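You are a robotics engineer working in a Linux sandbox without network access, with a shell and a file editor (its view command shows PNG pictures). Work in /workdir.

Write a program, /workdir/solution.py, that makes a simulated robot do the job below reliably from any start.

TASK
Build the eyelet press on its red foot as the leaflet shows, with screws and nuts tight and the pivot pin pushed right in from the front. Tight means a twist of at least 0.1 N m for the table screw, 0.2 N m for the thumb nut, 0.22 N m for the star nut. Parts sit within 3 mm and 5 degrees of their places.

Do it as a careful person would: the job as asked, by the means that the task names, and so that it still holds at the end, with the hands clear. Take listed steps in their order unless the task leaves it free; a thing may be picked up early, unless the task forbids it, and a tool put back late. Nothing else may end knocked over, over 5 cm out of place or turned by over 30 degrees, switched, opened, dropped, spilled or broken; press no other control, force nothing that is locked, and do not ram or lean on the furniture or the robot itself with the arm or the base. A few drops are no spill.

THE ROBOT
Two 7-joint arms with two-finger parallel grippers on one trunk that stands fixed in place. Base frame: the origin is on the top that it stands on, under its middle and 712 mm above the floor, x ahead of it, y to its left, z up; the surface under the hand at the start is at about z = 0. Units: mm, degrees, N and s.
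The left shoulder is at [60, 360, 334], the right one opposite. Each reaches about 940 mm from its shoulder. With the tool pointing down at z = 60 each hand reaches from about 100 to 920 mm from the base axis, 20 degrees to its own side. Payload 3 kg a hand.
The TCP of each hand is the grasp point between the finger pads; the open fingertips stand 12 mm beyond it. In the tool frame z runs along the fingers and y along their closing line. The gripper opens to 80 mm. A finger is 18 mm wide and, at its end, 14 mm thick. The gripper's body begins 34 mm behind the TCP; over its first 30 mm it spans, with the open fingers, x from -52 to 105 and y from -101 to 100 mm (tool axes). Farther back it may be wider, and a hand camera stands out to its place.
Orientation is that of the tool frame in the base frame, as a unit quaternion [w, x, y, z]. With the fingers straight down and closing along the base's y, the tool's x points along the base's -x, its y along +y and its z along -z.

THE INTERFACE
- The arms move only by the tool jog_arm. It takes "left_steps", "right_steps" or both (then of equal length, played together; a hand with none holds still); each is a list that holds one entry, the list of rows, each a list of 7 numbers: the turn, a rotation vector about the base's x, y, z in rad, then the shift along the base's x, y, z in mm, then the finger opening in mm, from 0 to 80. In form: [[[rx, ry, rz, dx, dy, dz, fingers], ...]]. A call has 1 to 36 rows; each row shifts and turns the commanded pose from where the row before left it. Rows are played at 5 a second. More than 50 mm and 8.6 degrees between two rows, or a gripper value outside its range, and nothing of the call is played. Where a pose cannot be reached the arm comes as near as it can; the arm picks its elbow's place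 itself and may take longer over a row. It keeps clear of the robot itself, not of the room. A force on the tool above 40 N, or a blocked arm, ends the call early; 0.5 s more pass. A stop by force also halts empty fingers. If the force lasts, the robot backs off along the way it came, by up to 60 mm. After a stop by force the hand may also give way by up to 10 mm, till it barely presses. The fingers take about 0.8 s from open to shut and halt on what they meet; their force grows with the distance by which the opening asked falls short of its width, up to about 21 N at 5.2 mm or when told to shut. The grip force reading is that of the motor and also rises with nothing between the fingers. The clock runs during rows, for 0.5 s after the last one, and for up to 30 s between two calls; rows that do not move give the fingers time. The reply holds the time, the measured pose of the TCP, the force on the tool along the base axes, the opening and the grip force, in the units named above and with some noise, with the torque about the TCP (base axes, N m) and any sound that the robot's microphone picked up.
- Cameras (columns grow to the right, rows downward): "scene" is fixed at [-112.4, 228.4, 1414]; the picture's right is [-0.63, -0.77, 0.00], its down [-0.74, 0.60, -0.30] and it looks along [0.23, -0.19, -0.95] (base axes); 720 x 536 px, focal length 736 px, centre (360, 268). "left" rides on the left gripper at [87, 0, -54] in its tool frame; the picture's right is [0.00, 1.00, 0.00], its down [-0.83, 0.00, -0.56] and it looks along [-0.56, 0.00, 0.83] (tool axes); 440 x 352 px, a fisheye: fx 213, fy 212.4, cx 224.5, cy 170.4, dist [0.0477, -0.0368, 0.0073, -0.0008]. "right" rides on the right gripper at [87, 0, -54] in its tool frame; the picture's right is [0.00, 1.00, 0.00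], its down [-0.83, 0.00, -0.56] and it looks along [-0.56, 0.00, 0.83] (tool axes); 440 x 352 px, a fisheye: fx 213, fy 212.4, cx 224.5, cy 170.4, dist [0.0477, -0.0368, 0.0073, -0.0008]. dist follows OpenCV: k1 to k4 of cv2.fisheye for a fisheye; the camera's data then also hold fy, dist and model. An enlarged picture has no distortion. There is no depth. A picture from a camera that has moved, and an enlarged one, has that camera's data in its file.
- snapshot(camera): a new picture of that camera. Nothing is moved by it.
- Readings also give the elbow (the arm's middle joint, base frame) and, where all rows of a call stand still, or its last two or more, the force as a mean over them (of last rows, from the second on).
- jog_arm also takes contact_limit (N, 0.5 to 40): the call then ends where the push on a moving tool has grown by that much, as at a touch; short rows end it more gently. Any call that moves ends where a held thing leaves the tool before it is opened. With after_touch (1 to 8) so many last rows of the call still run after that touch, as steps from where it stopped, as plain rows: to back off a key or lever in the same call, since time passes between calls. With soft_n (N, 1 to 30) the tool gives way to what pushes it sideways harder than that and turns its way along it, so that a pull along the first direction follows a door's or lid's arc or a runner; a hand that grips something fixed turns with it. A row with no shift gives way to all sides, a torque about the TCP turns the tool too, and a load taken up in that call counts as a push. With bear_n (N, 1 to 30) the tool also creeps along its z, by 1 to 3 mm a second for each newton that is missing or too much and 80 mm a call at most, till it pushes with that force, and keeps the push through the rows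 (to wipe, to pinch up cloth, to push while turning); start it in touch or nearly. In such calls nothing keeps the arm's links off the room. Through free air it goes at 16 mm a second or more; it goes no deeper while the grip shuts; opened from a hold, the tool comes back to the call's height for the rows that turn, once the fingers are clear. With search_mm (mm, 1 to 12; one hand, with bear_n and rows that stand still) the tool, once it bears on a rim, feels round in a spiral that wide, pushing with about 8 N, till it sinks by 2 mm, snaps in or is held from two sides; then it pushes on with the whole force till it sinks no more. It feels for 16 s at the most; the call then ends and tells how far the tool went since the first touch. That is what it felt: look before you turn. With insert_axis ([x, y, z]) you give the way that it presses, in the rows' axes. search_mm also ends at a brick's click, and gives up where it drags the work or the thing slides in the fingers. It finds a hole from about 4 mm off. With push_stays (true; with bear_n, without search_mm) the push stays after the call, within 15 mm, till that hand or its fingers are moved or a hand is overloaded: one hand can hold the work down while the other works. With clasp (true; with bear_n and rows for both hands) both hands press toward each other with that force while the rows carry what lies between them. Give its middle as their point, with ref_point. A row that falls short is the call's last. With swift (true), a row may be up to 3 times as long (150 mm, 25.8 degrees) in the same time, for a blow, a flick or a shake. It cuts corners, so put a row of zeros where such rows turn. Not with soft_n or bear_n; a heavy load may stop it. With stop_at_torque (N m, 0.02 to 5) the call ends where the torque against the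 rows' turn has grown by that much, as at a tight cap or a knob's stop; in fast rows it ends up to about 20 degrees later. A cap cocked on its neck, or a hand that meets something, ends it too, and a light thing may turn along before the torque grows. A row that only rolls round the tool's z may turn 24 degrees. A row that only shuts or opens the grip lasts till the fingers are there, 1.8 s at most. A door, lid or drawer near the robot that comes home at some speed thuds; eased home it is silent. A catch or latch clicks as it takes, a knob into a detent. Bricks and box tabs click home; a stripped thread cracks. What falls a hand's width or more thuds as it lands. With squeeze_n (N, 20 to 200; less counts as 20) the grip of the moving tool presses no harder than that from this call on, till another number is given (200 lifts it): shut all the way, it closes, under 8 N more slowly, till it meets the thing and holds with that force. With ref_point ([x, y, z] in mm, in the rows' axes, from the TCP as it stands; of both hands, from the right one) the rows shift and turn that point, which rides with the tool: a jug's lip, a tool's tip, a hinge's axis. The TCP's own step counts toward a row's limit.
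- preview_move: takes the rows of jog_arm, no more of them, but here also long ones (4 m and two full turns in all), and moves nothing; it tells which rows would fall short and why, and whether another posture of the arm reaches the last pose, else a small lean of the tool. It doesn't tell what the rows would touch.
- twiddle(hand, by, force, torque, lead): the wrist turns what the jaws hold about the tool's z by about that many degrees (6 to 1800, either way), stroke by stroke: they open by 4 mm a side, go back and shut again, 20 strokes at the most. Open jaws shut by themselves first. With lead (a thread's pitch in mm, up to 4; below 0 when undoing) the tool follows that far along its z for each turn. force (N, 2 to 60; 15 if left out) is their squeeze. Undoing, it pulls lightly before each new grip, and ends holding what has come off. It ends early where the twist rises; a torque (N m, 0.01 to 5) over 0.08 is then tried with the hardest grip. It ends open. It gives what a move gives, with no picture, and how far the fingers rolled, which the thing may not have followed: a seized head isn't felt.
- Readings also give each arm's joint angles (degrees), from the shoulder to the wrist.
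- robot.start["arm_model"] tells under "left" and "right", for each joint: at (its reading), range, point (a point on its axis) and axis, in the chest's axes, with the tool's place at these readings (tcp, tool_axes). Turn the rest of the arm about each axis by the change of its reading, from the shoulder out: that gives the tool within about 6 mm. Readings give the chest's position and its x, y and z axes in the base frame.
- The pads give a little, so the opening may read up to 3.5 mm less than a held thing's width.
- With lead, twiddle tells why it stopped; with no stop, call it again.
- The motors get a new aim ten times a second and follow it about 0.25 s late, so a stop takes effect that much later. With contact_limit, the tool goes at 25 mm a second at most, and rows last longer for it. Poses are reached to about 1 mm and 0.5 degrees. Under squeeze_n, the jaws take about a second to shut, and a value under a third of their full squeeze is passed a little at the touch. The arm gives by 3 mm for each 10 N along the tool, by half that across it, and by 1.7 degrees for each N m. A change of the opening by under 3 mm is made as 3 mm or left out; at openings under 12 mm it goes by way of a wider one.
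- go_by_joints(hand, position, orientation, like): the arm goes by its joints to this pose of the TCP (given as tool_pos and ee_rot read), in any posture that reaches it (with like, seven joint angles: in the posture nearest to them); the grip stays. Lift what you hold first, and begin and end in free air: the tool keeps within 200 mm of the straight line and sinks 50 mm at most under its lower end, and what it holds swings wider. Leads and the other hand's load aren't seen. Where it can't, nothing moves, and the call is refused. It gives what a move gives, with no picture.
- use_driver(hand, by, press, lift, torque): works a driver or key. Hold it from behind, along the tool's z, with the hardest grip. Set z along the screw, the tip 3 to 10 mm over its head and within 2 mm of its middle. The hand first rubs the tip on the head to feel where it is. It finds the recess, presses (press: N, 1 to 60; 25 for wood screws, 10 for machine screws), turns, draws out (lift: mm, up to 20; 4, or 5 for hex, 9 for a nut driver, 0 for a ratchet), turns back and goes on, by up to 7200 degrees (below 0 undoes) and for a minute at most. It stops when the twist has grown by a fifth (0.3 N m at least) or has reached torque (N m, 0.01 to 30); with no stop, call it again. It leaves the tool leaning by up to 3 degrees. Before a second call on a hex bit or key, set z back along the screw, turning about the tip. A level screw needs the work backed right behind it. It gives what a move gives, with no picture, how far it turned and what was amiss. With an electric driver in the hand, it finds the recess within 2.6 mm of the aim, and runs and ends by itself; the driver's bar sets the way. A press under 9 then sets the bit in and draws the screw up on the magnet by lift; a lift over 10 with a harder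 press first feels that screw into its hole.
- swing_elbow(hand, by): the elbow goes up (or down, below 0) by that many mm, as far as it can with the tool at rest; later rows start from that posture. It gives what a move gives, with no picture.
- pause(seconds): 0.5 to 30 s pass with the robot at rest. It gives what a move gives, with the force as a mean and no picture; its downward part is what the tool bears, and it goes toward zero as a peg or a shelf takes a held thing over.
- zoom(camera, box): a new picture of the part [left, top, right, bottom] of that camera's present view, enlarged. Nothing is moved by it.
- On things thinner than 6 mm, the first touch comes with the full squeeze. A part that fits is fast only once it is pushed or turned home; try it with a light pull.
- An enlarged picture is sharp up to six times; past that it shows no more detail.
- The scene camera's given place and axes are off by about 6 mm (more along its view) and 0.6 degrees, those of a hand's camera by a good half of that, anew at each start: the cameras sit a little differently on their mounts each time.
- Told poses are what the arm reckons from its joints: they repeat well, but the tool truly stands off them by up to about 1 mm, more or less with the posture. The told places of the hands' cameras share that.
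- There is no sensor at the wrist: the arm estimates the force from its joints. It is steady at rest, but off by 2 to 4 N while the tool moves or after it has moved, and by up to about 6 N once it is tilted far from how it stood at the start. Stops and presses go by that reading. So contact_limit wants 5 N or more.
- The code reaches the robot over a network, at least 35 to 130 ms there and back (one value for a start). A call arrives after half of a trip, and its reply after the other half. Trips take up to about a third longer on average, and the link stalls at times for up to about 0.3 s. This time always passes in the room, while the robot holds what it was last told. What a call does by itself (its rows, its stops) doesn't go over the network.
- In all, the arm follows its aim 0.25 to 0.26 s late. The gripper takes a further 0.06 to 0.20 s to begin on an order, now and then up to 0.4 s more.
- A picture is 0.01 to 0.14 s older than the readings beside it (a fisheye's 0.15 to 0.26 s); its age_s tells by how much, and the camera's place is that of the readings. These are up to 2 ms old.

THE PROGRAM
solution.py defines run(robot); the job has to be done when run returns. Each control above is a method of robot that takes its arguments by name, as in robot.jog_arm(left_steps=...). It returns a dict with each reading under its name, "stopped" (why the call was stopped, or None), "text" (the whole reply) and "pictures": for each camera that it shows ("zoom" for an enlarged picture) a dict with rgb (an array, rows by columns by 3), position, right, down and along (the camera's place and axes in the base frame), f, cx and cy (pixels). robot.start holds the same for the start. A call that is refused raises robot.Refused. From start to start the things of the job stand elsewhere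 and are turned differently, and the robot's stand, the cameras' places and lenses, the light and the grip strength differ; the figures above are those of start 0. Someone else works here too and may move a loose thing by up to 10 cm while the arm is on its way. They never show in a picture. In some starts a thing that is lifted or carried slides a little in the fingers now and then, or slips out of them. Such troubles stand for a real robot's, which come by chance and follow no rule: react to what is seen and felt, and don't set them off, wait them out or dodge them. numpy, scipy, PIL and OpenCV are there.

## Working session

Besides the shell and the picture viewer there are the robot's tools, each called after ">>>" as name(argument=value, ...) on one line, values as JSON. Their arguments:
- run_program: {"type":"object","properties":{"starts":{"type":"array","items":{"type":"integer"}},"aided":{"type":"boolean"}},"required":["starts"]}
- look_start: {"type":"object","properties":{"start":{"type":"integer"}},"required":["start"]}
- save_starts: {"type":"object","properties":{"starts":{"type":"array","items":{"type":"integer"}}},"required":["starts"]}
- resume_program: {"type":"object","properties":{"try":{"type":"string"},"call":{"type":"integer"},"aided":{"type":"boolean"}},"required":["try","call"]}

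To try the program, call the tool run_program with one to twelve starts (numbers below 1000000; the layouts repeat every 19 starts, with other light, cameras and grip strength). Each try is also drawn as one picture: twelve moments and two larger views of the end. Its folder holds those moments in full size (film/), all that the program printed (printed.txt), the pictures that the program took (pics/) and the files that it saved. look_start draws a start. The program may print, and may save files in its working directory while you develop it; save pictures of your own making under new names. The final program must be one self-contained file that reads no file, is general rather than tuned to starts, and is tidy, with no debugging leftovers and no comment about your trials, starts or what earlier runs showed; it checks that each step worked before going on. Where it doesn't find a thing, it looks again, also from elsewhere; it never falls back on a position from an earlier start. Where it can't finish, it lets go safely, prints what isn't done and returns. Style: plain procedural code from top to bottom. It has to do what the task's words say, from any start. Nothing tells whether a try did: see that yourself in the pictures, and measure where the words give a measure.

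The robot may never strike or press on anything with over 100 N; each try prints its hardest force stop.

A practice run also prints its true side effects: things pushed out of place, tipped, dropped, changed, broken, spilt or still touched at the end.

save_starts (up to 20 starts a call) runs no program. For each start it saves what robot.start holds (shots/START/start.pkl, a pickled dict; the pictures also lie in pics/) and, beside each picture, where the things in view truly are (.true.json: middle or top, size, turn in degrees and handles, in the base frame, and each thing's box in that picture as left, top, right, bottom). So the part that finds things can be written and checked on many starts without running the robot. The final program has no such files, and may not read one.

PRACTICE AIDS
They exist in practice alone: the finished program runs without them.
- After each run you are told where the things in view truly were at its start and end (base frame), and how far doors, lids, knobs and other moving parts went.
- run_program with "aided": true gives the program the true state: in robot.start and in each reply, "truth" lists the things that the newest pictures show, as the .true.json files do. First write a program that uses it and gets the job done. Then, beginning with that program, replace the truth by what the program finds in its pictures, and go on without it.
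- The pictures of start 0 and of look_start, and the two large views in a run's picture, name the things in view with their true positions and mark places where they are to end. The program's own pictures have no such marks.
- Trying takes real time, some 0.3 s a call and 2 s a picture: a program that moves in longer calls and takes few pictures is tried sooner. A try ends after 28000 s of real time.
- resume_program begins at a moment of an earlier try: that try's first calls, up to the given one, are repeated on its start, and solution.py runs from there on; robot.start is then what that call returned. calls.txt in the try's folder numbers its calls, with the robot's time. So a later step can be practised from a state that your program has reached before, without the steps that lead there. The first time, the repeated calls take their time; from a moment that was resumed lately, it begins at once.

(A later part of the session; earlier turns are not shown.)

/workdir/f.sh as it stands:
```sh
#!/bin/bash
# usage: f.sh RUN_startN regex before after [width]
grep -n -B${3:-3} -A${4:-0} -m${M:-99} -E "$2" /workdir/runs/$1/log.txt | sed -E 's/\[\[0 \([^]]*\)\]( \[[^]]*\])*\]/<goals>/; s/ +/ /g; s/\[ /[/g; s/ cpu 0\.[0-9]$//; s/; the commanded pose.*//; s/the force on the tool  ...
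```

```bash
cd /workdir && for r in runs/036* runs/038* runs/041* runs/03[0-5]*; do echo $r $(tail -1 $r/log.txt) $(stat -c %y $r/log.txt | cut -c12-19) $(wc -l < $r/calls.txt); done
```

```text
runs/036_start38 [670 967s] real 1192 cpu 76 08:27:13 670
runs/036_start39 [521 578s] real 871 cpu 80 08:21:38 521
runs/036_start43 [2509 3133s] real 3332 cpu 449 09:02:39 2509
runs/036_start45 [1558 2408s] real 2560 cpu 247 08:50:08 1558
runs/036_start48 [1677 2619s] real 2712 cpu 297 08:52:40 1677
runs/036_start50 [843 832s] real 1783 cpu 792 08:36:50 843
runs/036_start54 [6257 4470s] real 5338 cpu 786 09:36:25 6257
runs/036_start55 [1273 1769s] real 2043 cpu 271 08:41:09 1273
runs/038_start57 [4695 4779s] real 4937 cpu 968 11:25:09 4695
runs/038_start59 [2688 2062s] real 2465 cpu 424 10:43:57 2688
runs/038_start62 [4319 4487s] real 4642 cpu 922 11:20:15 4319
runs/038_start64 [5976 6223s] real 6525 cpu 1325 11:51:38 5976
runs/041_start66 [2472 3087s] real 3202 cpu 381 15:10:54 2472
runs/041_start73 [2961 3605s] real 4581 cpu 949 13:56:33 2961
runs/041_start76 [4313 5461s] real 6650 cpu 355 14:31:09 4313
runs/041_start83 [2092 2521s] real 2949 cpu 273 13:29:27 2092
runs/030_start4 [582 895s] real 812 cpu 48 01:26:55 582
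runs/031_start4 [1017 1365s] real 1283 cpu 136 02:01:16 1017
runs/032_start4 [244 247s] real 410 cpu 111 03:08:32 244
runs/032_start6 [941 1241s] real 1697 cpu 273 03:29:58 941
runs/032_start8 [538 704s] real 1087 cpu 252 03:19:48 538
runs/033_start4 [572 363s] real 354 cpu 2 03:43:48 572
runs/034_start10 [317 316s] real 489 cpu 104 04:23:26 317
runs/034_start11 [709 1031s] real 1183 cpu 165 04:35:02 709
runs/034_start13 [954 1533s] real 1614 cpu 137 04:42:11 954
runs/034_start6 [949 1463s] real 1562 cpu 136 04:41:21 949
runs/035_start13 [658 960s] real 954 cpu 5 05:44:42 658
```

```bash
cd /workdir && cat dev/plan.py; grep -n "TROUBLE" runs/041*/log.txt | cut -c1-160
```

```text
BACK_WALL, SIDE_WALL_FROM_FAN, LEAST_SIDE_ROOM = 695., 440., 590.
ARM_MARGIN = 25.
# How much wider than a thing the fingers open.
PLAY = 12.


def kind(name):
    return name.rstrip('12')


def model_of(name):
    return MODELS[kind(name)]


def seat_of(name):
    base, seat, _ = SEATS[name]
    return state['things'][base] @ seat


def ball_of(name, pose):
    return ball_round(carry(pose, model_of(name)['skin']))


def without(things, *names):
    return {name: pose for name, pose in things.items() if name not in names}


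def points_of(things):
    return np.concatenate([np.zeros((0, 3))] + [carry(pose, model_of(name)['skin']) for name, pose in things.items()])


def lowest(name, pose):
    return points_of({name: pose})[:, 2].min()


def grounded(name, pose):
    """The pose, shifted so that the thing rests on the top with its middle over the origin."""
    return frame(-np.r_[ball_of(name, pose)[:2], lowest(name, pose)]) @ pose


def level_at(point, things):
    """The height of the top at this place, or of the plate that lies there."""
    points = points_of({name: things[name] for name in ('tray', 'foot', 'table') if name in things})
    return points[(np.linalg.norm((points - point)[:, :2], axis=1) < 4) & (points[:, 2] < 29), 2].max(initial=0).round(1)


def thinned(points, gap):
    return points[np.unique(np.round(points / gap) @ [1, 1e3, 1e6], return_index=True)[1]]


def surroundings(things, others, floor=0.):
    """What an arm keeps clear of: things, walls, a level below it, the stand and the given balls of the other arm."""
    side = state['things']['fan'][1, 3] + SIDE_WALL_FROM_FAN if 'fan' in state['things'] else LEAST_SIDE_ROOM
    points = points_of(things)
    return dict(points=points, tree=cKDTree(np.r_[thinned(points, 6), [[0, 0, -1e3]]], leafsize=32), side=side,
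                floor=floor, others=np.r_[STAND, BERTHS, others])


def other_arm(hand):
    return robot_balls(OTHER[hand], read(OTHER[hand], 'joint angles'), carried_balls(OTHER[hand]), ARM_MARGIN)


def ball_gaps(these, those):
    """Least gap between each row's balls and the others."""
    squares = (dot(these[..., :3], these[..., :3])[..., None] + dot(those[..., :3], those[..., :3])[..., None, :]
               - 2 * these[..., :3] @ np.swapaxes(those[..., :3], -1, -2))
    return (np.sqrt(np.maximum(squares, 0)) - these[..., 3:] - those[..., None, :, 3]).min((-1, -2))


def room_gaps(balls, around):
    x, y, z, radius = np.moveaxis(balls, -1, 0)
    nearest = around['tree'].query(balls[..., :3], distance_upper_bound=105)[0]
    return (np.min([nearest, BACK_WALL - x, around['side'] - y, z - around['floor']], axis=0) - radius).min(-1)


def clearance(hand, joints, around, carried=None):
    """The free space round the arm in each posture; the hand and its load count if their balls are given."""
    poses, links = arm_balls(hand, joints)
    grip = carry_balls(poses, hand_balls(60) if carried is None else carried)
    outer = np.concatenate([links[:, 7:], grip], 1)
    counted = links[:, 7:] if carried is None else outer
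    return np.min([room_gaps(counted, around), ball_gaps(counted, around['others']),
                   ball_gaps(outer[:, 9:], links[:, :6]), np.full(len(poses), 40)], axis=0)


def load_balls(name, hold):
    points = thinned(carry(hold, model_of(name)['skin']), 12)
    return np.c_[points, np.full(len(points), 8)]


def carried_balls(hand):
    balls = hand_balls(float(read(hand, 'width')))
    return np.r_[balls, load_balls(*state['held'][hand])] if hand in state['held'] else balls


def box_gap(pose, opening, points, radii=0.):
    """The free space between the hand and points or balls, up to 15."""
    local, radii, gap = (points - pose[:3, 3]) @ pose[:3, :3], radii + np.zeros(len(points)), 15.
    near = (np.abs(local - [25, 0, -70]) - radii[:, None] < [100, 120, 105]).all(1)
    local, radii = local[near], radii[near]
    local[:, 1] = np.abs(local[:, 1])
    for low, high in hand_boxes(opening) if len(local) else ():
        outside = np.maximum(np.maximum(low - local, local - high), 0)
        gap = min(gap, (np.sqrt(dot(outside, outside)) - radii).min())
    return gap


def hand_heights(pose, opening):
    """The height of each of the hand's boxes over the top."""
    return pose[2, 3] + (hand_boxes(opening) * [pose[2, 0], -abs(pose[2, 1]), pose[2, 2]]).min(1).sum(1)


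def hand_gap(pose, opening, balls):
    """The free space between the hand and the balls or the top; what lies under the fingertips doesn't count."""
    heights = hand_heights(pose, opening)
    if heights.min() < .5:
        return 0.
    balls = balls[balls[:, 2] + balls[:, 3] > min(heights[0] - .5, heights[1:].min() - 6)]
    return min(heights[3:].min(), box_gap(pose, opening, balls[:, :3], balls[:, 3]))


def hands_gap(*grips):
    """The free space between two hands, each given by its pose and its width, while either comes or goes open."""
    grid, gap = np.array(list(product(*[np.linspace(0, 1, count) for count in (5, 13, 5)]))), 15.
    for ((pose, width), (other, wide)), back in product((grips, grips[::-1]), (0, 20, 50)):
        points = np.concatenate([low + grid * (high - low) for low, high in hand_boxes(wide)])
        gap = gap and min(gap, box_gap(pose @ frame((0, 0, -back)), width + PLAY, carry(other, np.r_[points, points * [1, -1, 1]])))
    return gap


def awkwardness(hand, joints):
    level = np.abs(forward(hand, joints)[1]['axis4'][:, 2])
    return 12 * level ** 2 + (joints[:, 2] / 60) ** 2 + (np.maximum(0, 22 - joint_room(joints)) / 6) ** 2


def posture_for(hand, poses, around, carried=None, near=None):
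    """The cost and the joint angles (at the first pose) of the best posture that follows the poses freely."""
    chain = inverse(hand, poses[0])
    if not len(chain):
        return np.inf, None
    cost = awkwardness(hand, chain) + (0 if near is None else np.abs(chain - near).max(1) / 60)
    keep = np.argsort(cost)[:24:2]
    starts = chain = chain[keep]
    cost, gap = cost[keep], clearance(hand, starts, around, carried)
    worst = np.zeros(len(starts))
    for pose in poses[1:]:
        options = inverse(hand, pose)
        if not len(options):
            return np.inf, None
        jumps = np.linalg.norm(chain[:, None] - options, axis=2)
        chain = options[jumps.argmin(1)]
        worst = np.maximum(worst, awkwardness(hand, chain) + np.maximum(0, jumps.min(1) - 50) / 5)
        gap = np.minimum(gap, clearance(hand, chain, around))
    cost = np.where(gap > 2, cost + worst + ((40 - gap) / 12) ** 2 + 4 * np.maximum(0, 12 - gap), np.inf)
    return cost.min(), starts[cost.argmin()]


def route(hand, goal, around):
    """Postures from the present one to the goal with free straight ways between them."""
    start, carried, chance = read(hand, 'joint angles'), carried_balls(hand), state['chance']
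    ends = clearance(hand, np.array([start, goal]), around, carried)
    nodes = np.array([start, goal])
    for spread in (0, 10, 20, 35, 50):
        extra = start + chance.uniform(-.1, 1.1, (8 * spread, 1)).clip(0, 1) * (goal - start)
        extra = extra + spread * (chance.normal(size=extra.shape) * [1, .6, .6, .8, .6, .8, 1] - [0, .5, 0, .3, 0, 0, 0])
        extra = extra[joint_room(extra) > 6]
        if len(extra):
            nodes = np.r_[nodes[:2], extra[clearance(hand, extra, around, carried) > 32]]
        lengths = np.linalg.norm((nodes[:, None] - nodes) * [1, 1, 1, 1, .5, .5, .3], axis=2) + 15
        free = set()
        for _ in range(120):
            before = dijkstra(lengths, indices=1, return_predecessors=True)[1]
            if before[0] < 0:
                break
            order = [0]
            while order[-1] != 1:
                order.append(before[order[-1]])
            for a, b in zip(order, order[1:]):
                if (a, b) not in free:
                    way = between(nodes[a], nodes[b], 4)
                    need = np.min([np.full(len(way), 22), *[gap - 3 + .3 * np.linalg.norm(way - end, axis=1)
                                                           for gap, end in zip(ends, (start, goal))]], axis=0)
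                    if (clearance(hand, way, around, carried) < need).any():
                        lengths[a, b] = lengths[b, a] = 0
                        break
                    free.add((a, b))
            else:
                return nodes[order[1:]]
    raise Blocked(f'no free way for the {hand} arm')


def go_by_joints(hand, start, end, halvings=2):
    """One straight stretch between postures. If it is refused, its halves are tried, and at last rows along it."""
    poses = forward(hand, between(start, end, 2))[0]
    try:
        stopped = ask('go_by_joints', hand=hand, position=poses[-1][:3, 3].tolist(), like=end.tolist(),
                      orientation=np.roll(Rotation.from_matrix(poses[-1][:3, :3]).as_quat(), 1).tolist())['stopped']
    except state['robot'].Refused:
        sunk = forward(hand, start)[1]['elbow'][0, 2] - read(hand, 'elbow')[2]
        if sunk > 20:
            ask('swing_elbow', hand=hand, by=float(sunk))
        if halvings:
            go_by_joints(hand, start, (start + end) / 2, halvings - 1)
            return go_by_joints(hand, (start + end) / 2, end, halvings - 1)
        stopped = any(glide(hand, pose, 5, contact_limit=15) for pose in poses[::-4][::-1])
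    if stopped or not alike(tool(hand), poses[-1], 15, 6):
        raise Blocked(f'the {hand} arm was stopped on its way')


def travel(hand, goal, floor=100.):
    """Takes the arm through free air to a posture."""
    state['plans'].pop(hand, None)
    floor = min(floor, (carry_balls(tool(hand)[None], carried_balls(hand))[0] @ [0, 0, 1, -1]).min() - 12)
    for stop in route(hand, goal, surroundings(state['things'], other_arm(hand), floor)):
        start = read(hand, 'joint angles')
        if np.abs(stop - start).max() > 1:
            postures = np.linspace(start, stop, 1 + int(np.ceil((np.abs(stop - start) / [45, 45, 50, 50, 70, 70, 150]).max())))
            for a, b in zip(postures, postures[1:]):
                go_by_joints(hand, a, b)


def rests(hand):
    """Postures in which an arm waits, high and folded."""
    around = surroundings(state['things'], np.zeros((0, 4)))
    options = np.array([[-turn, -30, 0, 115, 0, 95, 0] for turn in (45, 80, 0, -30)], float)
    return options[clearance(hand, options, around, hand_balls(80)) > 30]
runs/041_start66/log.txt:232:[769 1140s] TROUBLE mount anvil the left hand fell short
runs/041_start66/log.txt:452:[1447 2193s] TROUBLE mount arm the hand met something while lining up
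runs/041_start66/log.txt:483:[1576 2340s] TROUBLE mount spring the spring is not where it was
runs/041_start66/log.txt:501:[1697 2472s] TROUBLE mount spring the spring is not where it was
runs/041_start66/log.txt:519:[1814 2604s] TROUBLE mount spring the spring is not where it was
runs/041_start66/log.txt:533:[1925 2688s] TROUBLE mount spring the spring is not to be found
runs/041_start66/log.txt:547:[2036 2766s] TROUBLE mount spring the spring is not to be found
runs/041_start66/log.txt:561:[2143 2847s] TROUBLE mount spring the spring is not to be found
runs/041_start66/log.txt:575:[2252 2920s] TROUBLE mount spring the spring is not to be found
runs/041_start66/log.txt:589:[2363 3002s] TROUBLE mount spring the spring is not to be found
runs/041_start66/log.txt:603:[2470 3082s] TROUBLE mount spring the spring is not to be found
runs/041_start73/log.txt:256:[790 1226s] TROUBLE mount guide the left hand fell short
runs/041_start73/log.txt:294:[888 1322s] TROUBLE mount guide the spring is not where it was
runs/041_start73/log.txt:634:[1745 2654s] TROUBLE mount collar the left hand fell short
runs/041_start73/log.txt:677:[1825 2781s] TROUBLE mount ram the ram did not go home
runs/041_start73/log.txt:702:[1857 2824s] TROUBLE mount ram the ram did not go home
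runs/041_start73/log.txt:724:[1974 2919s] TROUBLE mount ram the right arm was stopped on its way
runs/041_start73/log.txt:745:[2110 3042s] TROUBLE mount spring the spring is not to be found
runs/041_start73/log.txt:764:[2243 3154s] TROUBLE mount spring the spring is not where it was
runs/041_start73/log.txt:781:[2363 3252s] TROUBLE mount spring the spring is not where it was
runs/041_start73/log.txt:795:[2462 3313s] TROUBLE mount spring the spring is not to be found
runs/041_start73/log.txt:809:[2561 3368s] TROUBLE mount spring the spring is not to be found
runs/041_start73/log.txt:823:[2662 3426s] TROUBLE mount spring the spring is not to be found
runs/041_start73/log.txt:837:[2759 3487s] TROUBLE mount spring the spring is not to be found
runs/041_start73/log.txt:851:[2858 3543s] TROUBLE mount spring the spring is not to be found
runs/041_start73/log.txt:865:[2959 3598s] TROUBLE mount spring the spring is not to be found
runs/041_start76/log.txt:273:[837 1258s] TROUBLE mount thumb the left hand was stopped: stopped in row 11 (left hand): the held thing left the tool; the command
runs/041_start76/log.txt:305:[958 1421s] TROUBLE mount thumb the thumb did not stay where it was put
runs/041_start76/log.txt:553:[1714 2512s] TROUBLE mount star the fingers missed the star
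runs/041_start76/log.txt:741:[2273 3243s] TROUBLE run_down star the star did not go down its thread
runs/041_start76/log.txt:960:[2735 3688s] TROUBLE run_down star the star did not go down its thread
runs/041_start76/log.txt:1173:[3239 4212s] TROUBLE run_down star the star did not go down its thread
runs/041_start76/log.txt:1304:[3636 4640s] TROUBLE run_down star the star did not go down its thread
runs/041_start76/log.txt:1421:[3967 5016s] TROUBLE run_down star the star did not go down its thread
runs/041_start83/log.txt:97:[237 308s] TROUBLE mount screw1 the screw1 did not go home
runs/041_start83/log.txt:307:[914 1360s] TROUBLE mount anvil the left hand was stopped: stopped in row 4 (left hand): the held thing left the tool; the commande
runs/041_start83/log.txt:333:[1059 1510s] TROUBLE mount anvil the anvil is not where it was
runs/041_start83/log.txt:360:[1212 1657s] TROUBLE mount anvil the anvil is not to be found
runs/041_start83/log.txt:386:[1362 1803s] TROUBLE mount anvil the anvil is not to be found
runs/041_start83/log.txt:413:[1508 1946s] TROUBLE mount anvil the anvil is not to be found
runs/041_start83/log.txt:443:[1667 2112s] TROUBLE mount anvil the anvil is not to be found
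runs/041_start83/log.txt:466:[1803 2231s] TROUBLE mount anvil the anvil is not to be found
runs/041_start83/log.txt:489:[1938 2358s] TROUBLE mount anvil the anvil is not to be found
runs/041_start83/log.txt:517:[2089 2511s] TROUBLE mount anvil the anvil is not to be found
```

```bash
cd /workdir && ./f.sh 041_start66 "TROUBLE mount spring the spring is not where" 7 0 200 | head -40; cat tmp/fits.py; cat dev/fit.py dev/mod.py
```

```text
476-[1565 2293s] left -0.5146302117780692
477-[1570 2300s] fit arm [381, 382] d [-0.64 -0.56 -3.02] [-2.32 -0.21 0.07] score 0.59 sight 2.00
478-[1570 2300s] MARK mount arm
479-[1570 2300s] plan_move spring <dict> <24> [(0.0 0 0.0 | 0 0.0 0)] 25.00  36 -> <right tilt -15 cost 2 8 wait -45 at (116.0 155.7 24.2 | 75.1 -15.0 0) top [116. 156. 149.]> cpu 34.0
480-[1574 2335s] fit spring [383] d [0.08 0.79 0 ] [0 0 -0.02] score 0.37 sight 1.00
481-[1576 2340s] fit spring [384] d [0.02 1.43 0 ] [0 0 -0.01] score 0.23 sight 1.00
482-[1576 2340s] take spring <right tilt -15 cost 2 8 wait -45 at (116.0 155.7 24.2 | 75.1 -15.0 0) top [116. 156. 149.]> RAISED Trouble('the spring is not where it was')
483:[1576 2340s] TROUBLE mount spring the spring is not where it was
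--
494-[1689 2425s] EXAMINE spring [333.65 15.71 115. ] views 459 461 0.00 (333.4 15.7 102.0 | -89.8 0 0) 0.00 (333.6 15.6 102.0 | -89.8 0 0)
495-[1689 2425s] RESULT spring ('(115.8 155.2 0 | 15.5 0 0)', array([115.81, 155.23, 13.01]))
496-[1689 2425s] refresh -> None cpu 9.0
497-[1689 2425s] plan_move spring <dict> <24> [(0.0 0 0.0 | 0 0.0 0)] 25.00  36 -> <right tilt -15 cost 2 8 wait -45 at (115.8 155.2 24.2 | 60.5 -15.0 0) top [116. 155. 149.]> cpu 33.6
498-[1695 2466s] fit spring [462] d [0.44 1.42 0 ] [0 0 0] score 0.37 sight 1.00
499-[1697 2472s] fit spring [463] d [-0.71 -0.44 -0.01] [0. 0 0.01] score 0.24 sight 1.00
500-[1697 2472s] take spring <right tilt -15 cost 2 8 wait -45 at (115.8 155.2 24.2 | 60.5 -15.0 0) top [116. 155. 149.]> RAISED Trouble('the spring is not where it was')
501:[1697 2472s] TROUBLE mount spring the spring is not where it was
--
512-[1806 2558s] EXAMINE spring [333.65 15.71 115. ] views 533 535 0.00 (334.9 16.0 102.0 | -89.8 0 0) 0.00 (334.9 16.0 102.0 | -89.8 0 0)
513-[1806 2558s] RESULT spring ('(115.8 155.3 0 | 57.4 0 0)', array([115.75, 155.31, 13. ]))
514-[1806 2558s] refresh -> None cpu 8.5
515-[1806 2558s] plan_move spring <dict> <24> [(0.0 0 0.0 | 0 0.0 0)] 25.00  36 -> <right tilt -15 cost 2 8 wait -45 at (115.8 155.3 24.2 | 72.4 -15.0 0) top [116. 155. 149.]> cpu 33.4
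516-[1812 2599s] fit spring [536] d [0.35 1.4 0 ] [0 0 -0.01] score 0.39 sight 1.00
517-[1814 2604s] fit spring [537] d [0.04 1.33 0 ] [0. 0 0.] score 0.22 sight 1.00
518-[1814 2604s] take spring <right tilt -15 cost 2 8 wait -45 at (115.8 155.3 24.2 | 72.4 -15.0 0) top [116. 155. 149.]> RAISED Trouble('the spring is not where it was')
519:[1814 2604s] TROUBLE mount spring the spring is not where it was
exec(open('dev/offl.py').read())
ims=[]
for a in sys.argv[1:]:
    if '_' in a: d=dumpof(glob.glob(f'runs/{a}*')[0][5:]);restore(d);continue
    n=int(a);v=vw(d['views'][n]);F=[f for f in d['fits'] if n in f[1]]
    last={f[0]:f for f in F}
    ims.append(overlay(v,[(f[0],f[3]) for f in last.values()],2,F[-1][4]) if F else overlay(v,[],2))
sheet(ims,cols=min(int(os.environ.get('C',4)),len(ims)),size=int(os.environ.get('S',330)))
def project(view, points):
    """Pixels of points that are given in the camera's frame."""
    return points[..., :2] / np.maximum(points[..., 2:], 1.) * view['f'] + view['centre']


def hidden(points, eye, planes):
    """Which points have a solid between them and the eye."""
    if not len(planes) or not len(points):
        return np.zeros(len(points), bool)
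    start = planes[..., :3] @ points.T + planes[..., 3:]
    slope = (planes[..., :3] @ eye + planes[..., 3])[..., None] - start
    cut = -start / np.where(np.abs(slope) < 1e-9, 1e-9, slope)
    enter = np.where(slope <= -1e-9, cut, 0).max(1)
    leave = np.where(slope > -1e-9, cut, 1).min(1)
    return (leave > enter).any(0)


def in_sight(model, view, to_camera, blockers=None):
    """Indices of the model's edge samples that the picture shows; blockers are planes in the camera's frame."""
    eye = inv(to_camera)[:3, 3]
    ray = unit(eye - model['points'])
    one, two = dot(ray, model['face1']), dot(ray, model['face2'])
    seen = np.where(model['smooth'], one * two < 0, np.maximum(one, two) > .05)
    points = carry(to_camera, model['points'])
    pixels = project(view, points)
    seen &= (points[:, 2] > 20) & (pixels > 4).all(1) & (pixels < view['size'] - 4).all(1)
    seen &= np.abs(dot(ray, model['along'])) < .985
    index = np.flatnonzero(seen)
    index = index[~hidden(model['points'][index], eye, model['planes'])]
    if blockers is not None:
        index = index[~hidden(points[index], np.zeros(3), blockers)]
    return index


def edge_profiles(model, view, to_camera, index, reach):
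    """Pixels and normals of the samples, and the edge strength along each normal, a pixel a step."""
    pixels = project(view, carry(to_camera, model['points'][index]))
    ahead = project(view, carry(to_camera, model['points'][index] + .1 * model['along'][index]))
    along = unit(ahead - pixels)
    normal = along[:, ::-1] * [1, -1]
    line = pixels[:, None] - .5 + np.arange(-reach - 2, reach + 3)[:, None] * normal[:, None]
    colours = sum(cv2.remap(view['tone'], (line + s * along[:, None]).astype(np.float32), None, cv2.INTER_LINEAR,
                            borderMode=cv2.BORDER_REPLICATE) for s in (-2, 0, 2)) / 3
    return pixels, normal, np.linalg.norm(colours[:, 2:] - colours[:, :-2], axis=2) / view['grain']


def nearest_edges(strength, reach):
    """For each profile, the offset and the sureness of its likeliest edge."""
    left, mid, right = strength[:, :-2], strength[:, 1:-1], strength[:, 2:]
    offsets = np.arange(-reach, reach + 1)
    sure = np.where((mid >= left) & (mid > right), mid * mid / (mid * mid + 30), 0)
    merit = sure * np.minimum(mid, 60) ** .3 / (1 + (1.5 * offsets / reach) ** 2)
    pick = np.arange(len(mid)), merit.argmax(1)
    shift = .5 * (left[pick] - right[pick]) / np.minimum(left[pick] - 2 * mid[pick] + right[pick], -1e-6)
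    return offsets[pick[1]] + np.clip(shift, -.5, .5), sure[pick]


def rough_fit(model, views, placed, spread):
    """Of many unknowns drawn within the spread, those that lay most of the model on edges."""
    best, samples = np.zeros(len(spread)), []
    steps = [placed(.1 * e) for e in np.eye(len(best))]
    for k, (view, to_camera) in enumerate(zip(views, placed(best))):
        index = in_sight(model, view, to_camera, view.get('blockers'))
        if len(index) >= 8:
            index = index[::1 + len(index) // 150]
            pixels, normal, _ = edge_profiles(model, view, to_camera, index, 1)
            slopes = 10 * np.array([project(view, carry(step[k], model['points'][index])) - pixels for step in steps])
            kinds = np.round(np.arctan2(normal[:, 1], normal[:, 0]) * 8 / np.pi).astype(int) % 8
            samples.append((np.array(list(edge_maps(view, 1).values())), kinds, pixels, slopes, model['weight'][index]))
    for share in (1, .5, .25, .1):
        tries = np.r_[[best], best + share * spread * state['chance'].normal(size=(600, len(best)))]
        merit = -.01 * dot(tries / spread, tries / spread)
        for maps, kinds, pixels, slopes, weight in samples:
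            spots = np.clip(pixels + np.tensordot(tries, slopes, 1), 0, np.array(maps.shape[:0:-1]) - 1).astype(int)
            merit += maps[kinds, spots[..., 1], spots[..., 0]] @ weight / weight.sum() / len(samples)
        best = tries[merit.argmax()]
    return best


def fit(model, views, placed, spread, reaches=None):
    """The unknowns that lay the model's edges on the pictures' edges.

    placed(x) gives the model's pose in each view's camera frame; spread is how far each unknown may be from 0.
    Edges are sought within each of the reaches (pixels) in turn, or without them within the whole spread.
    """
    spread = np.array(spread, float)
    x = np.zeros(len(spread)) if reaches else rough_fit(model, views, placed, spread)
    for reach in reaches or (5, 4, 3, 2, 2):
        matches = []
        for view, to_camera in zip(views, placed(x)):
            index = in_sight(model, view, to_camera, view.get('blockers'))
            if len(index) < 8:
                matches.append((np.zeros((0, 3)), np.zeros((0, 2)), np.zeros(0), np.zeros(0)))
                continue
            pixels, normal, strength = edge_profiles(model, view, to_camera, index, reach)
            offset, sure = nearest_edges(strength, reach)
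            weight = model['weight'][index]
            matches.append((model['points'][index], normal, dot(normal, pixels) + offset, sure * weight / weight.mean()))

        def misses(values):
            return np.concatenate([dot(m[1], project(view, carry(to_camera, m[0]))) - m[2]
                                   for m, view, to_camera in zip(matches, views, placed(values))])
        weight = np.concatenate([m[3] for m in matches])
        miss = misses(x)
        slopes = np.array([(misses(x + 1e-3 * e) - miss) * 1e3 for e in np.eye(len(x))]).T
        step = np.zeros(len(x))
        for scale in np.maximum(reach * np.array([.6, .4, .3, .2, .2]), .7):
            w = weight / (1 + ((miss + slopes @ step) / scale) ** 2) ** 2 / (9 + scale ** 2)
            step = -np.linalg.solve(slopes.T @ (slopes * w[:, None]) + np.diag(spread ** -2),
                                    slopes.T @ (w * miss) + x / spread ** 2)
        x = x + step
    return x
def disc(width, x=0., y=0., sides=36):
    a = np.arange(sides) * 2 * np.pi / sides
    return np.c_[x + width / 2 * np.cos(a), y + width / 2 * np.sin(a)]


def oblong(length, width, x=0., y=0., corner=0., steps=5):
    outline = []
    for k, (sx, sy) in enumerate([(1, 1), (-1, 1), (-1, -1), (1, -1)]):
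        for a in (k + np.linspace(0, 1, steps if corner else 1)) * np.pi / 2:
            outline.append([x + sx * (length / 2 - corner) + corner * np.cos(a),
                            y + sy * (width / 2 - corner) + corner * np.sin(a)])
    return np.array(outline)


def prism(outline, low, high, use='tbs', at=np.eye(4), weight=1., taper=1.):
    """A piece of a model. Its edges in use: t(op), b(ottom), s(ides); h marks a hole's rim or a line."""
    ring = np.asarray(outline, float)
    return dict(lower=np.c_[ring, np.full(len(ring), low)], upper=np.c_[ring * taper, np.full(len(ring), high)],
                use=use, at=at, weight=weight)


def hole(outline, height, at=np.eye(4), weight=2.):
    return prism(outline, height, height, 'th', at, weight)


def lathed(at, *steps):
    """The pieces of a round thing, from its (place along the axis, width, edges in use up to there)."""
    return [prism(disc(a[1]), a[0], b[0], b[2], at, taper=b[1] / a[1]) for a, b in zip(steps, steps[1:])]


def between(a, b, gap):
    """Points from a to b, ends included, no farther apart than the gap."""
    return np.linspace(a, b, 1 + int(np.ceil(np.linalg.norm(b - a, axis=-1).max() / gap)))


def edges_of(piece):
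    """Rows of point, direction, the two faces' normals, whether only an outline shows, and length."""
    lower, upper, use = piece['lower'], piece['upper'], piece['use']
    side = np.roll(lower, -1, 0) - lower
    up = np.array([0, 0, 1.])
    out = unit(np.cross(side, upper - lower))
    gap = np.clip(np.linalg.norm(side, axis=1).sum() / 70, .8, 6)
    rows = []
    for i in range(len(lower)):
        following = (i + 1) % len(lower)
        for mark, a, b, one, two in (('t', upper[i], upper[following], up, up if 'h' in use else out[i]),
                                     ('b', lower[i], lower[following], -up, out[i]),
                                     ('s', lower[i], upper[i], out[i - 1], out[i])):
            length = np.linalg.norm(b - a)
            count = int(np.clip(length / gap, 1, 20 if mark == 's' else 60))
            for s in (np.arange(count) + .5) / count if mark in use else ():
                rows.append([*(a + s * (b - a)), *unit(b - a), *one, *two, mark == 's' and one @ two > .8, length / count])
    return np.array(rows).reshape(-1, 14)


def skin_of(piece, gap):
    """Points all over a piece's surface."""
    lower, upper = piece['lower'], piece['upper']
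    both = np.stack([lower, upper], 1)
    rims = np.concatenate([between(a, b, gap)[:-1] for a, b in zip(both, np.roll(both, -1, 0))])
    stations = [lower.mean(0), rims[:, 0], rims[:, 1], upper.mean(0)]
    points = np.concatenate([between(a, b, gap).reshape(-1, 3) for a, b in zip(stations, stations[1:])])
    points = np.r_[rims[:, 1], rims[:, 0], points]
    return carry(piece['at'], points[np.unique(np.round(points / (.7 * gap)), axis=0, return_index=True)[1]])


def ball_round(points):
    middle = (points.min(0) + points.max(0)) / 2
    return np.r_[middle, np.linalg.norm(points - middle, axis=1).max()]


def build(*pieces, gap=3.):
    """A model: its edges, the planes that bound each solid piece, and its skin. The first piece gives its colour."""
    rows, planes, skin = [], [], []
    for piece in pieces:
        edges, at = edges_of(piece), piece['at']
        rows.append(np.c_[carry(at, edges[:, :3]), (edges[:, 3:12].reshape(-1, 3) @ at[:3, :3].T).reshape(-1, 9),
                          edges[:, 12], edges[:, 13] * piece['weight']])
        if 'h' not in piece['use']:
            normals = np.r_[disc(2, sides=16) @ np.eye(2, 3), [[0, 0, 1], [0, 0, -1]]]
            low, high = ((piece[end] @ normals.T).max(0) for end in ('lower', 'upper'))
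            reach = np.r_[np.minimum(low, high)[:16] - .3, high[16] - .2, low[17] - .2]
            reach[:16] -= .007 * (reach[0] + reach[8]) * (len(piece['lower']) > 30)
            planes.append(np.c_[normals, -reach] @ inv(at))
            skin.append(skin_of(piece, gap))
    rows = np.concatenate(rows)
    return dict(points=rows[:, :3], along=rows[:, 3:6], face1=rows[:, 6:9], face2=rows[:, 9:12], smooth=rows[:, 12] > 0,
                weight=rows[:, 13], planes=np.array(planes), skin=np.concatenate(skin),
                patch=skin[0][::1 + len(skin[0]) // 150], balls=np.array([ball_round(part) for part in skin]))
```

```bash
cd /workdir && grep -n "fit spring" runs/041_start73/log.txt runs/041_start76/log.txt runs/036_start48/log.txt runs/036_start43/log.txt | sed -E 's/ +/ /g' | cut -c1-150 | head -50; C=4 S=400 python tmp/fits.py 041_start66 383 384 463 537
```

```text
runs/041_start73/log.txt:264:[878 1273s] fit spring [254, 197, 241, 228, 215] d [-0.25 -0.03 0. ] [-0. 0. -0.] score 0.35 sight 3.88
runs/041_start73/log.txt:290:[886 1316s] fit spring [263] d [-0.77 -3.5 -0.01] [ 0. 0. -0.01] score 0.28 sight 1.00
runs/041_start73/log.txt:291:[888 1322s] fit spring [264] d [ 0.67 -0.01 -0.01] [ 0. -0. 0.] score 0.25 sight 1.00
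runs/041_start73/log.txt:332:[998 1425s] fit spring [343] d [ 1.04 -1.5 -0.01] [ 0. 0. -0.] score 0.39 sight 0.64
runs/041_start73/log.txt:333:[1000 1431s] fit spring [344] d [ 0.74 1.3 -0. ] [-0. 0. -0.] score 0.31 sight 1.00
runs/041_start73/log.txt:334:[1009 1443s] fit spring [345] hold d [-0.14 -0.01 -0. ] [ 0. 0.03 -0. ] score 0.27 sight 0.41
runs/041_start73/log.txt:336:[1015 1459s] fit spring [346] hold d [ 0.11 -0.01 -2.05] [0.01 0.26 0. ] score 0.23 sight 0.38
runs/041_start73/log.txt:337:[1015 1459s] fit spring [346] hold d [ 0.04 -0. 0.01] [0. 0.01 0. ] score 0.19 sight 0.41
runs/041_start73/log.txt:340:[1022 1478s] fit spring [347, 348] d [ 0. 0.36 -0.01] [-0. -0. 0.01] score 0.30 sight 2.00
runs/041_start73/log.txt:599:[1684 2535s] fit spring [430] d [-0.56 0.72 -0. ] [ 0. -0. 0.04] score 0.38 sight 1.00
runs/041_start73/log.txt:600:[1686 2541s] fit spring [431] d [ 0.93 0.23 -0. ] [0. 0. 0.04] score 0.33 sight 1.00
runs/041_start73/log.txt:601:[1689 2546s] fit spring [432] hold d [-0.27 -0.02 -0. ] [-0. 0.01 0. ] score 0.17 sight 0.32
runs/041_start73/log.txt:604:[1695 2560s] fit spring [433] hold d [-0.15 0.02 -1.27] [-0. -0.38 -0. ] score 0.18 sight 0.31
runs/041_start73/log.txt:605:[1695 2560s] fit spring [433] hold d [ 0.01 0.02 -0. ] [-0.01 0.03 -0. ] score 0.30 sight 0.32
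runs/041_start73/log.txt:607:[1699 2566s] fit spring [435] hold d [-0.08 0.01 -0.24] [-0.01 -0.21 -0. ] score 0.32 sight 0.32
runs/041_start73/log.txt:608:[1699 2566s] fit spring [434, 435] hold d [-0.23 0.05 -0.01] [-0.01 0. -0. ] score 0.38 sight 0.65
runs/041_start73/log.txt:610:[1708 2573s] fit spring [438] hold d [0.04 0.03 0.15] [-0.01 0.1 -0. ] score 0.35 sight 0.32
runs/041_start73/log.txt:611:[1708 2573s] fit spring [437, 438] hold d [0.1 0.03 0. ] [-0.02 0. -0. ] score 0.34 sight 0.63
runs/041_start73/log.txt:616:[1721 2589s] fit spring [440, 441] d [ 0.51 1.23 -1.26] [-0.66 -0.15 0.02] score 0.26 sight 1.13
runs/041_start73/log.txt:728:[2061 2954s] fit spring [558, 574, 587, 601] d [ 0.12 -0.15 0. ] [0. 0. 0.] score 0.21 sight 2.30
runs/041_start73/log.txt:761:[2241 3151s] fit spring [715] d [-0.8 1.24 -0. ] [-0. 0. -0.02] score 0.29 sight 0.46
runs/041_start73/log.txt:762:[2243 3154s] fit spring [716] d [-0.08 1.15 -0.01] [-0. -0. -0.01] score 0.23 sight 0.48
runs/041_start73/log.txt:779:[2363 3252s] fit spring [798] d [ 0.59 -0.97 0. ] [0. 0. 0.06] score 0.20 sight 0.44
runs/041_start76/log.txt:279:[913 1298s] fit spring [226, 250, 239] d [-0.27 0.62 -0. ] [-0. -0. 0.01] score 0.39 sight 3.00
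runs/041_start76/log.txt:311:[1052 1458s] fit spring [294, 347, 305, 336, 320] d [-0.08 0.61 0. ] [0. 0. 0.] score 0.33 sight 4.58
runs/041_start76/log.txt:473:[1543 2208s] fit spring [403] d [-1.36 2.57 -0.01] [ 0. 0. -0.03] score 0.35 sight 1.00
runs/041_start76/log.txt:474:[1545 2215s] fit spring [404] d [-0.02 0.78 -0.01] [ 0. 0. -0.] score 0.30 sight 1.00
runs/041_start76/log.txt:476:[1549 2221s] fit spring [405] hold d [-0.01 0.03 -0. ] [ 0. -0.02 0. ] score 0.27 sight 0.36
runs/041_start76/log.txt:479:[1554 2232s] fit spring [406] hold d [ 0.01 -0. -2.98] [ 0. 0.06 -0. ] score 0.25 sight 0.32
runs/041_start76/log.txt:480:[1554 2232s] fit spring [406] hold d [-0.04 0. -0.01] [-0. -0.02 0. ] score 0.17 sight 0.37
runs/041_start76/log.txt:483:[1558 2237s] fit spring [408] hold d [ 0.02 0.01 -0.6 ] [-0.01 0.04 0. ] score 0.29 sight 0.32
runs/041_start76/log.txt:484:[1558 2237s] fit spring [407, 408] hold d [-0.34 0.04 -0.01] [-0.01 -0.01 0. ] score 0.24 sight 0.59
runs/041_start76/log.txt:486:[1567 2244s] fit spring [411] hold d [-0.01 -0.02 -0.33] [ 0.01 -0.09 0. ] score 0.29 sight 0.32
runs/041_start76/log.txt:487:[1567 2244s] fit spring [410, 411] hold d [ 0.05 -0.04 0. ] [0.01 0.01 0. ] score 0.29 sight 0.65
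runs/041_start76/log.txt:489:[1572 2247s] fit spring [414] hold d [ 0.04 0.01 -0.3 ] [-0. 0.04 0. ] score 0.31 sight 0.32
runs/041_start76/log.txt:490:[1572 2247s] fit spring [413, 414] hold d [-0.11 0. -0. ] [-0.01 -0. -0. ] score 0.27 sight 0.65
runs/041_start76/log.txt:496:[1585 2263s] fit spring [416, 417] d [-0.61 1.28 -3.11] [-0.27 -0.16 0. ] score 0.66 sight 1.06
runs/036_start48/log.txt:116:[376 432s] fit spring [127, 187, 144, 158, 173] d [-0.05 -0.11 -0. ] [-0. 0. 0.] score 0.51 sight 5.00
runs/036_start48/log.txt:304:[943 1335s] fit spring [279, 339, 296, 310, 325] d [-0.01 -0.18 -0. ] [-0. 0. 0.] score 0.50 sight 5.00
runs/036_start48/log.txt:462:[1314 1996s] fit spring [400] d [-1.29 -1.65 -0.01] [-0. 0. 0.02] score 0.39 sight 1.00
runs/036_start48/log.txt:463:[1316 2002s] fit spring [401] d [2.22 0.33 0.01] [-0. -0. -0.] score 0.28 sight 1.00
runs/036_start48/log.txt:464:[1322 2010s] fit spring [402] hold d [-0.18 0.09 -0. ] [-0.01 0.01 0. ] score 0.23 sight 0.34
runs/036_start48/log.txt:467:[1327 2023s] fit spring [403] hold d [-0.22 0.06 0.42] [-0.01 -0.49 -0. ] score 0.29 sight 0.35
runs/036_start48/log.txt:469:[1331 2028s] fit spring [405] hold d [-0.06 0.01 1.7 ] [-0. -0.19 -0. ] score 0.24 sight 0.12
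runs/036_start48/log.txt:470:[1331 2028s] fit spring [405] hold d [-0.03 0.02 -0. ] [-0.01 -0.01 0. ] score 0.10 sight 0.13
runs/036_start48/log.txt:472:[1331 2028s] fit spring [404, 405] hold d [-0.01 0.02 -0. ] [-0. -0.01 0. ] score 0.26 sight 0.24
runs/036_start48/log.txt:474:[1340 2036s] fit spring [408] hold d [-0. -0.01 -0.08] [ 0. -0.05 -0. ] score 0.21 sight 0.11
runs/036_start48/log.txt:475:[1340 2036s] fit spring [407, 408] hold d [-0.09 0.01 -0. ] [-0. -0.01 0. ] score 0.27 sight 0.24
runs/036_start48/log.txt:480:[1353 2054s] fit spring [410, 411] d [-0.19 -0.57 -1.57] [0.91 0. 0. ] score 0.40 sight 1.04
runs/036_start43/log.txt:418:[1074 1745s] fit spring [245] d [-1.47 -1.04 -0. ] [ 0. -0. -0.] score 0.32 sight 1.00
```

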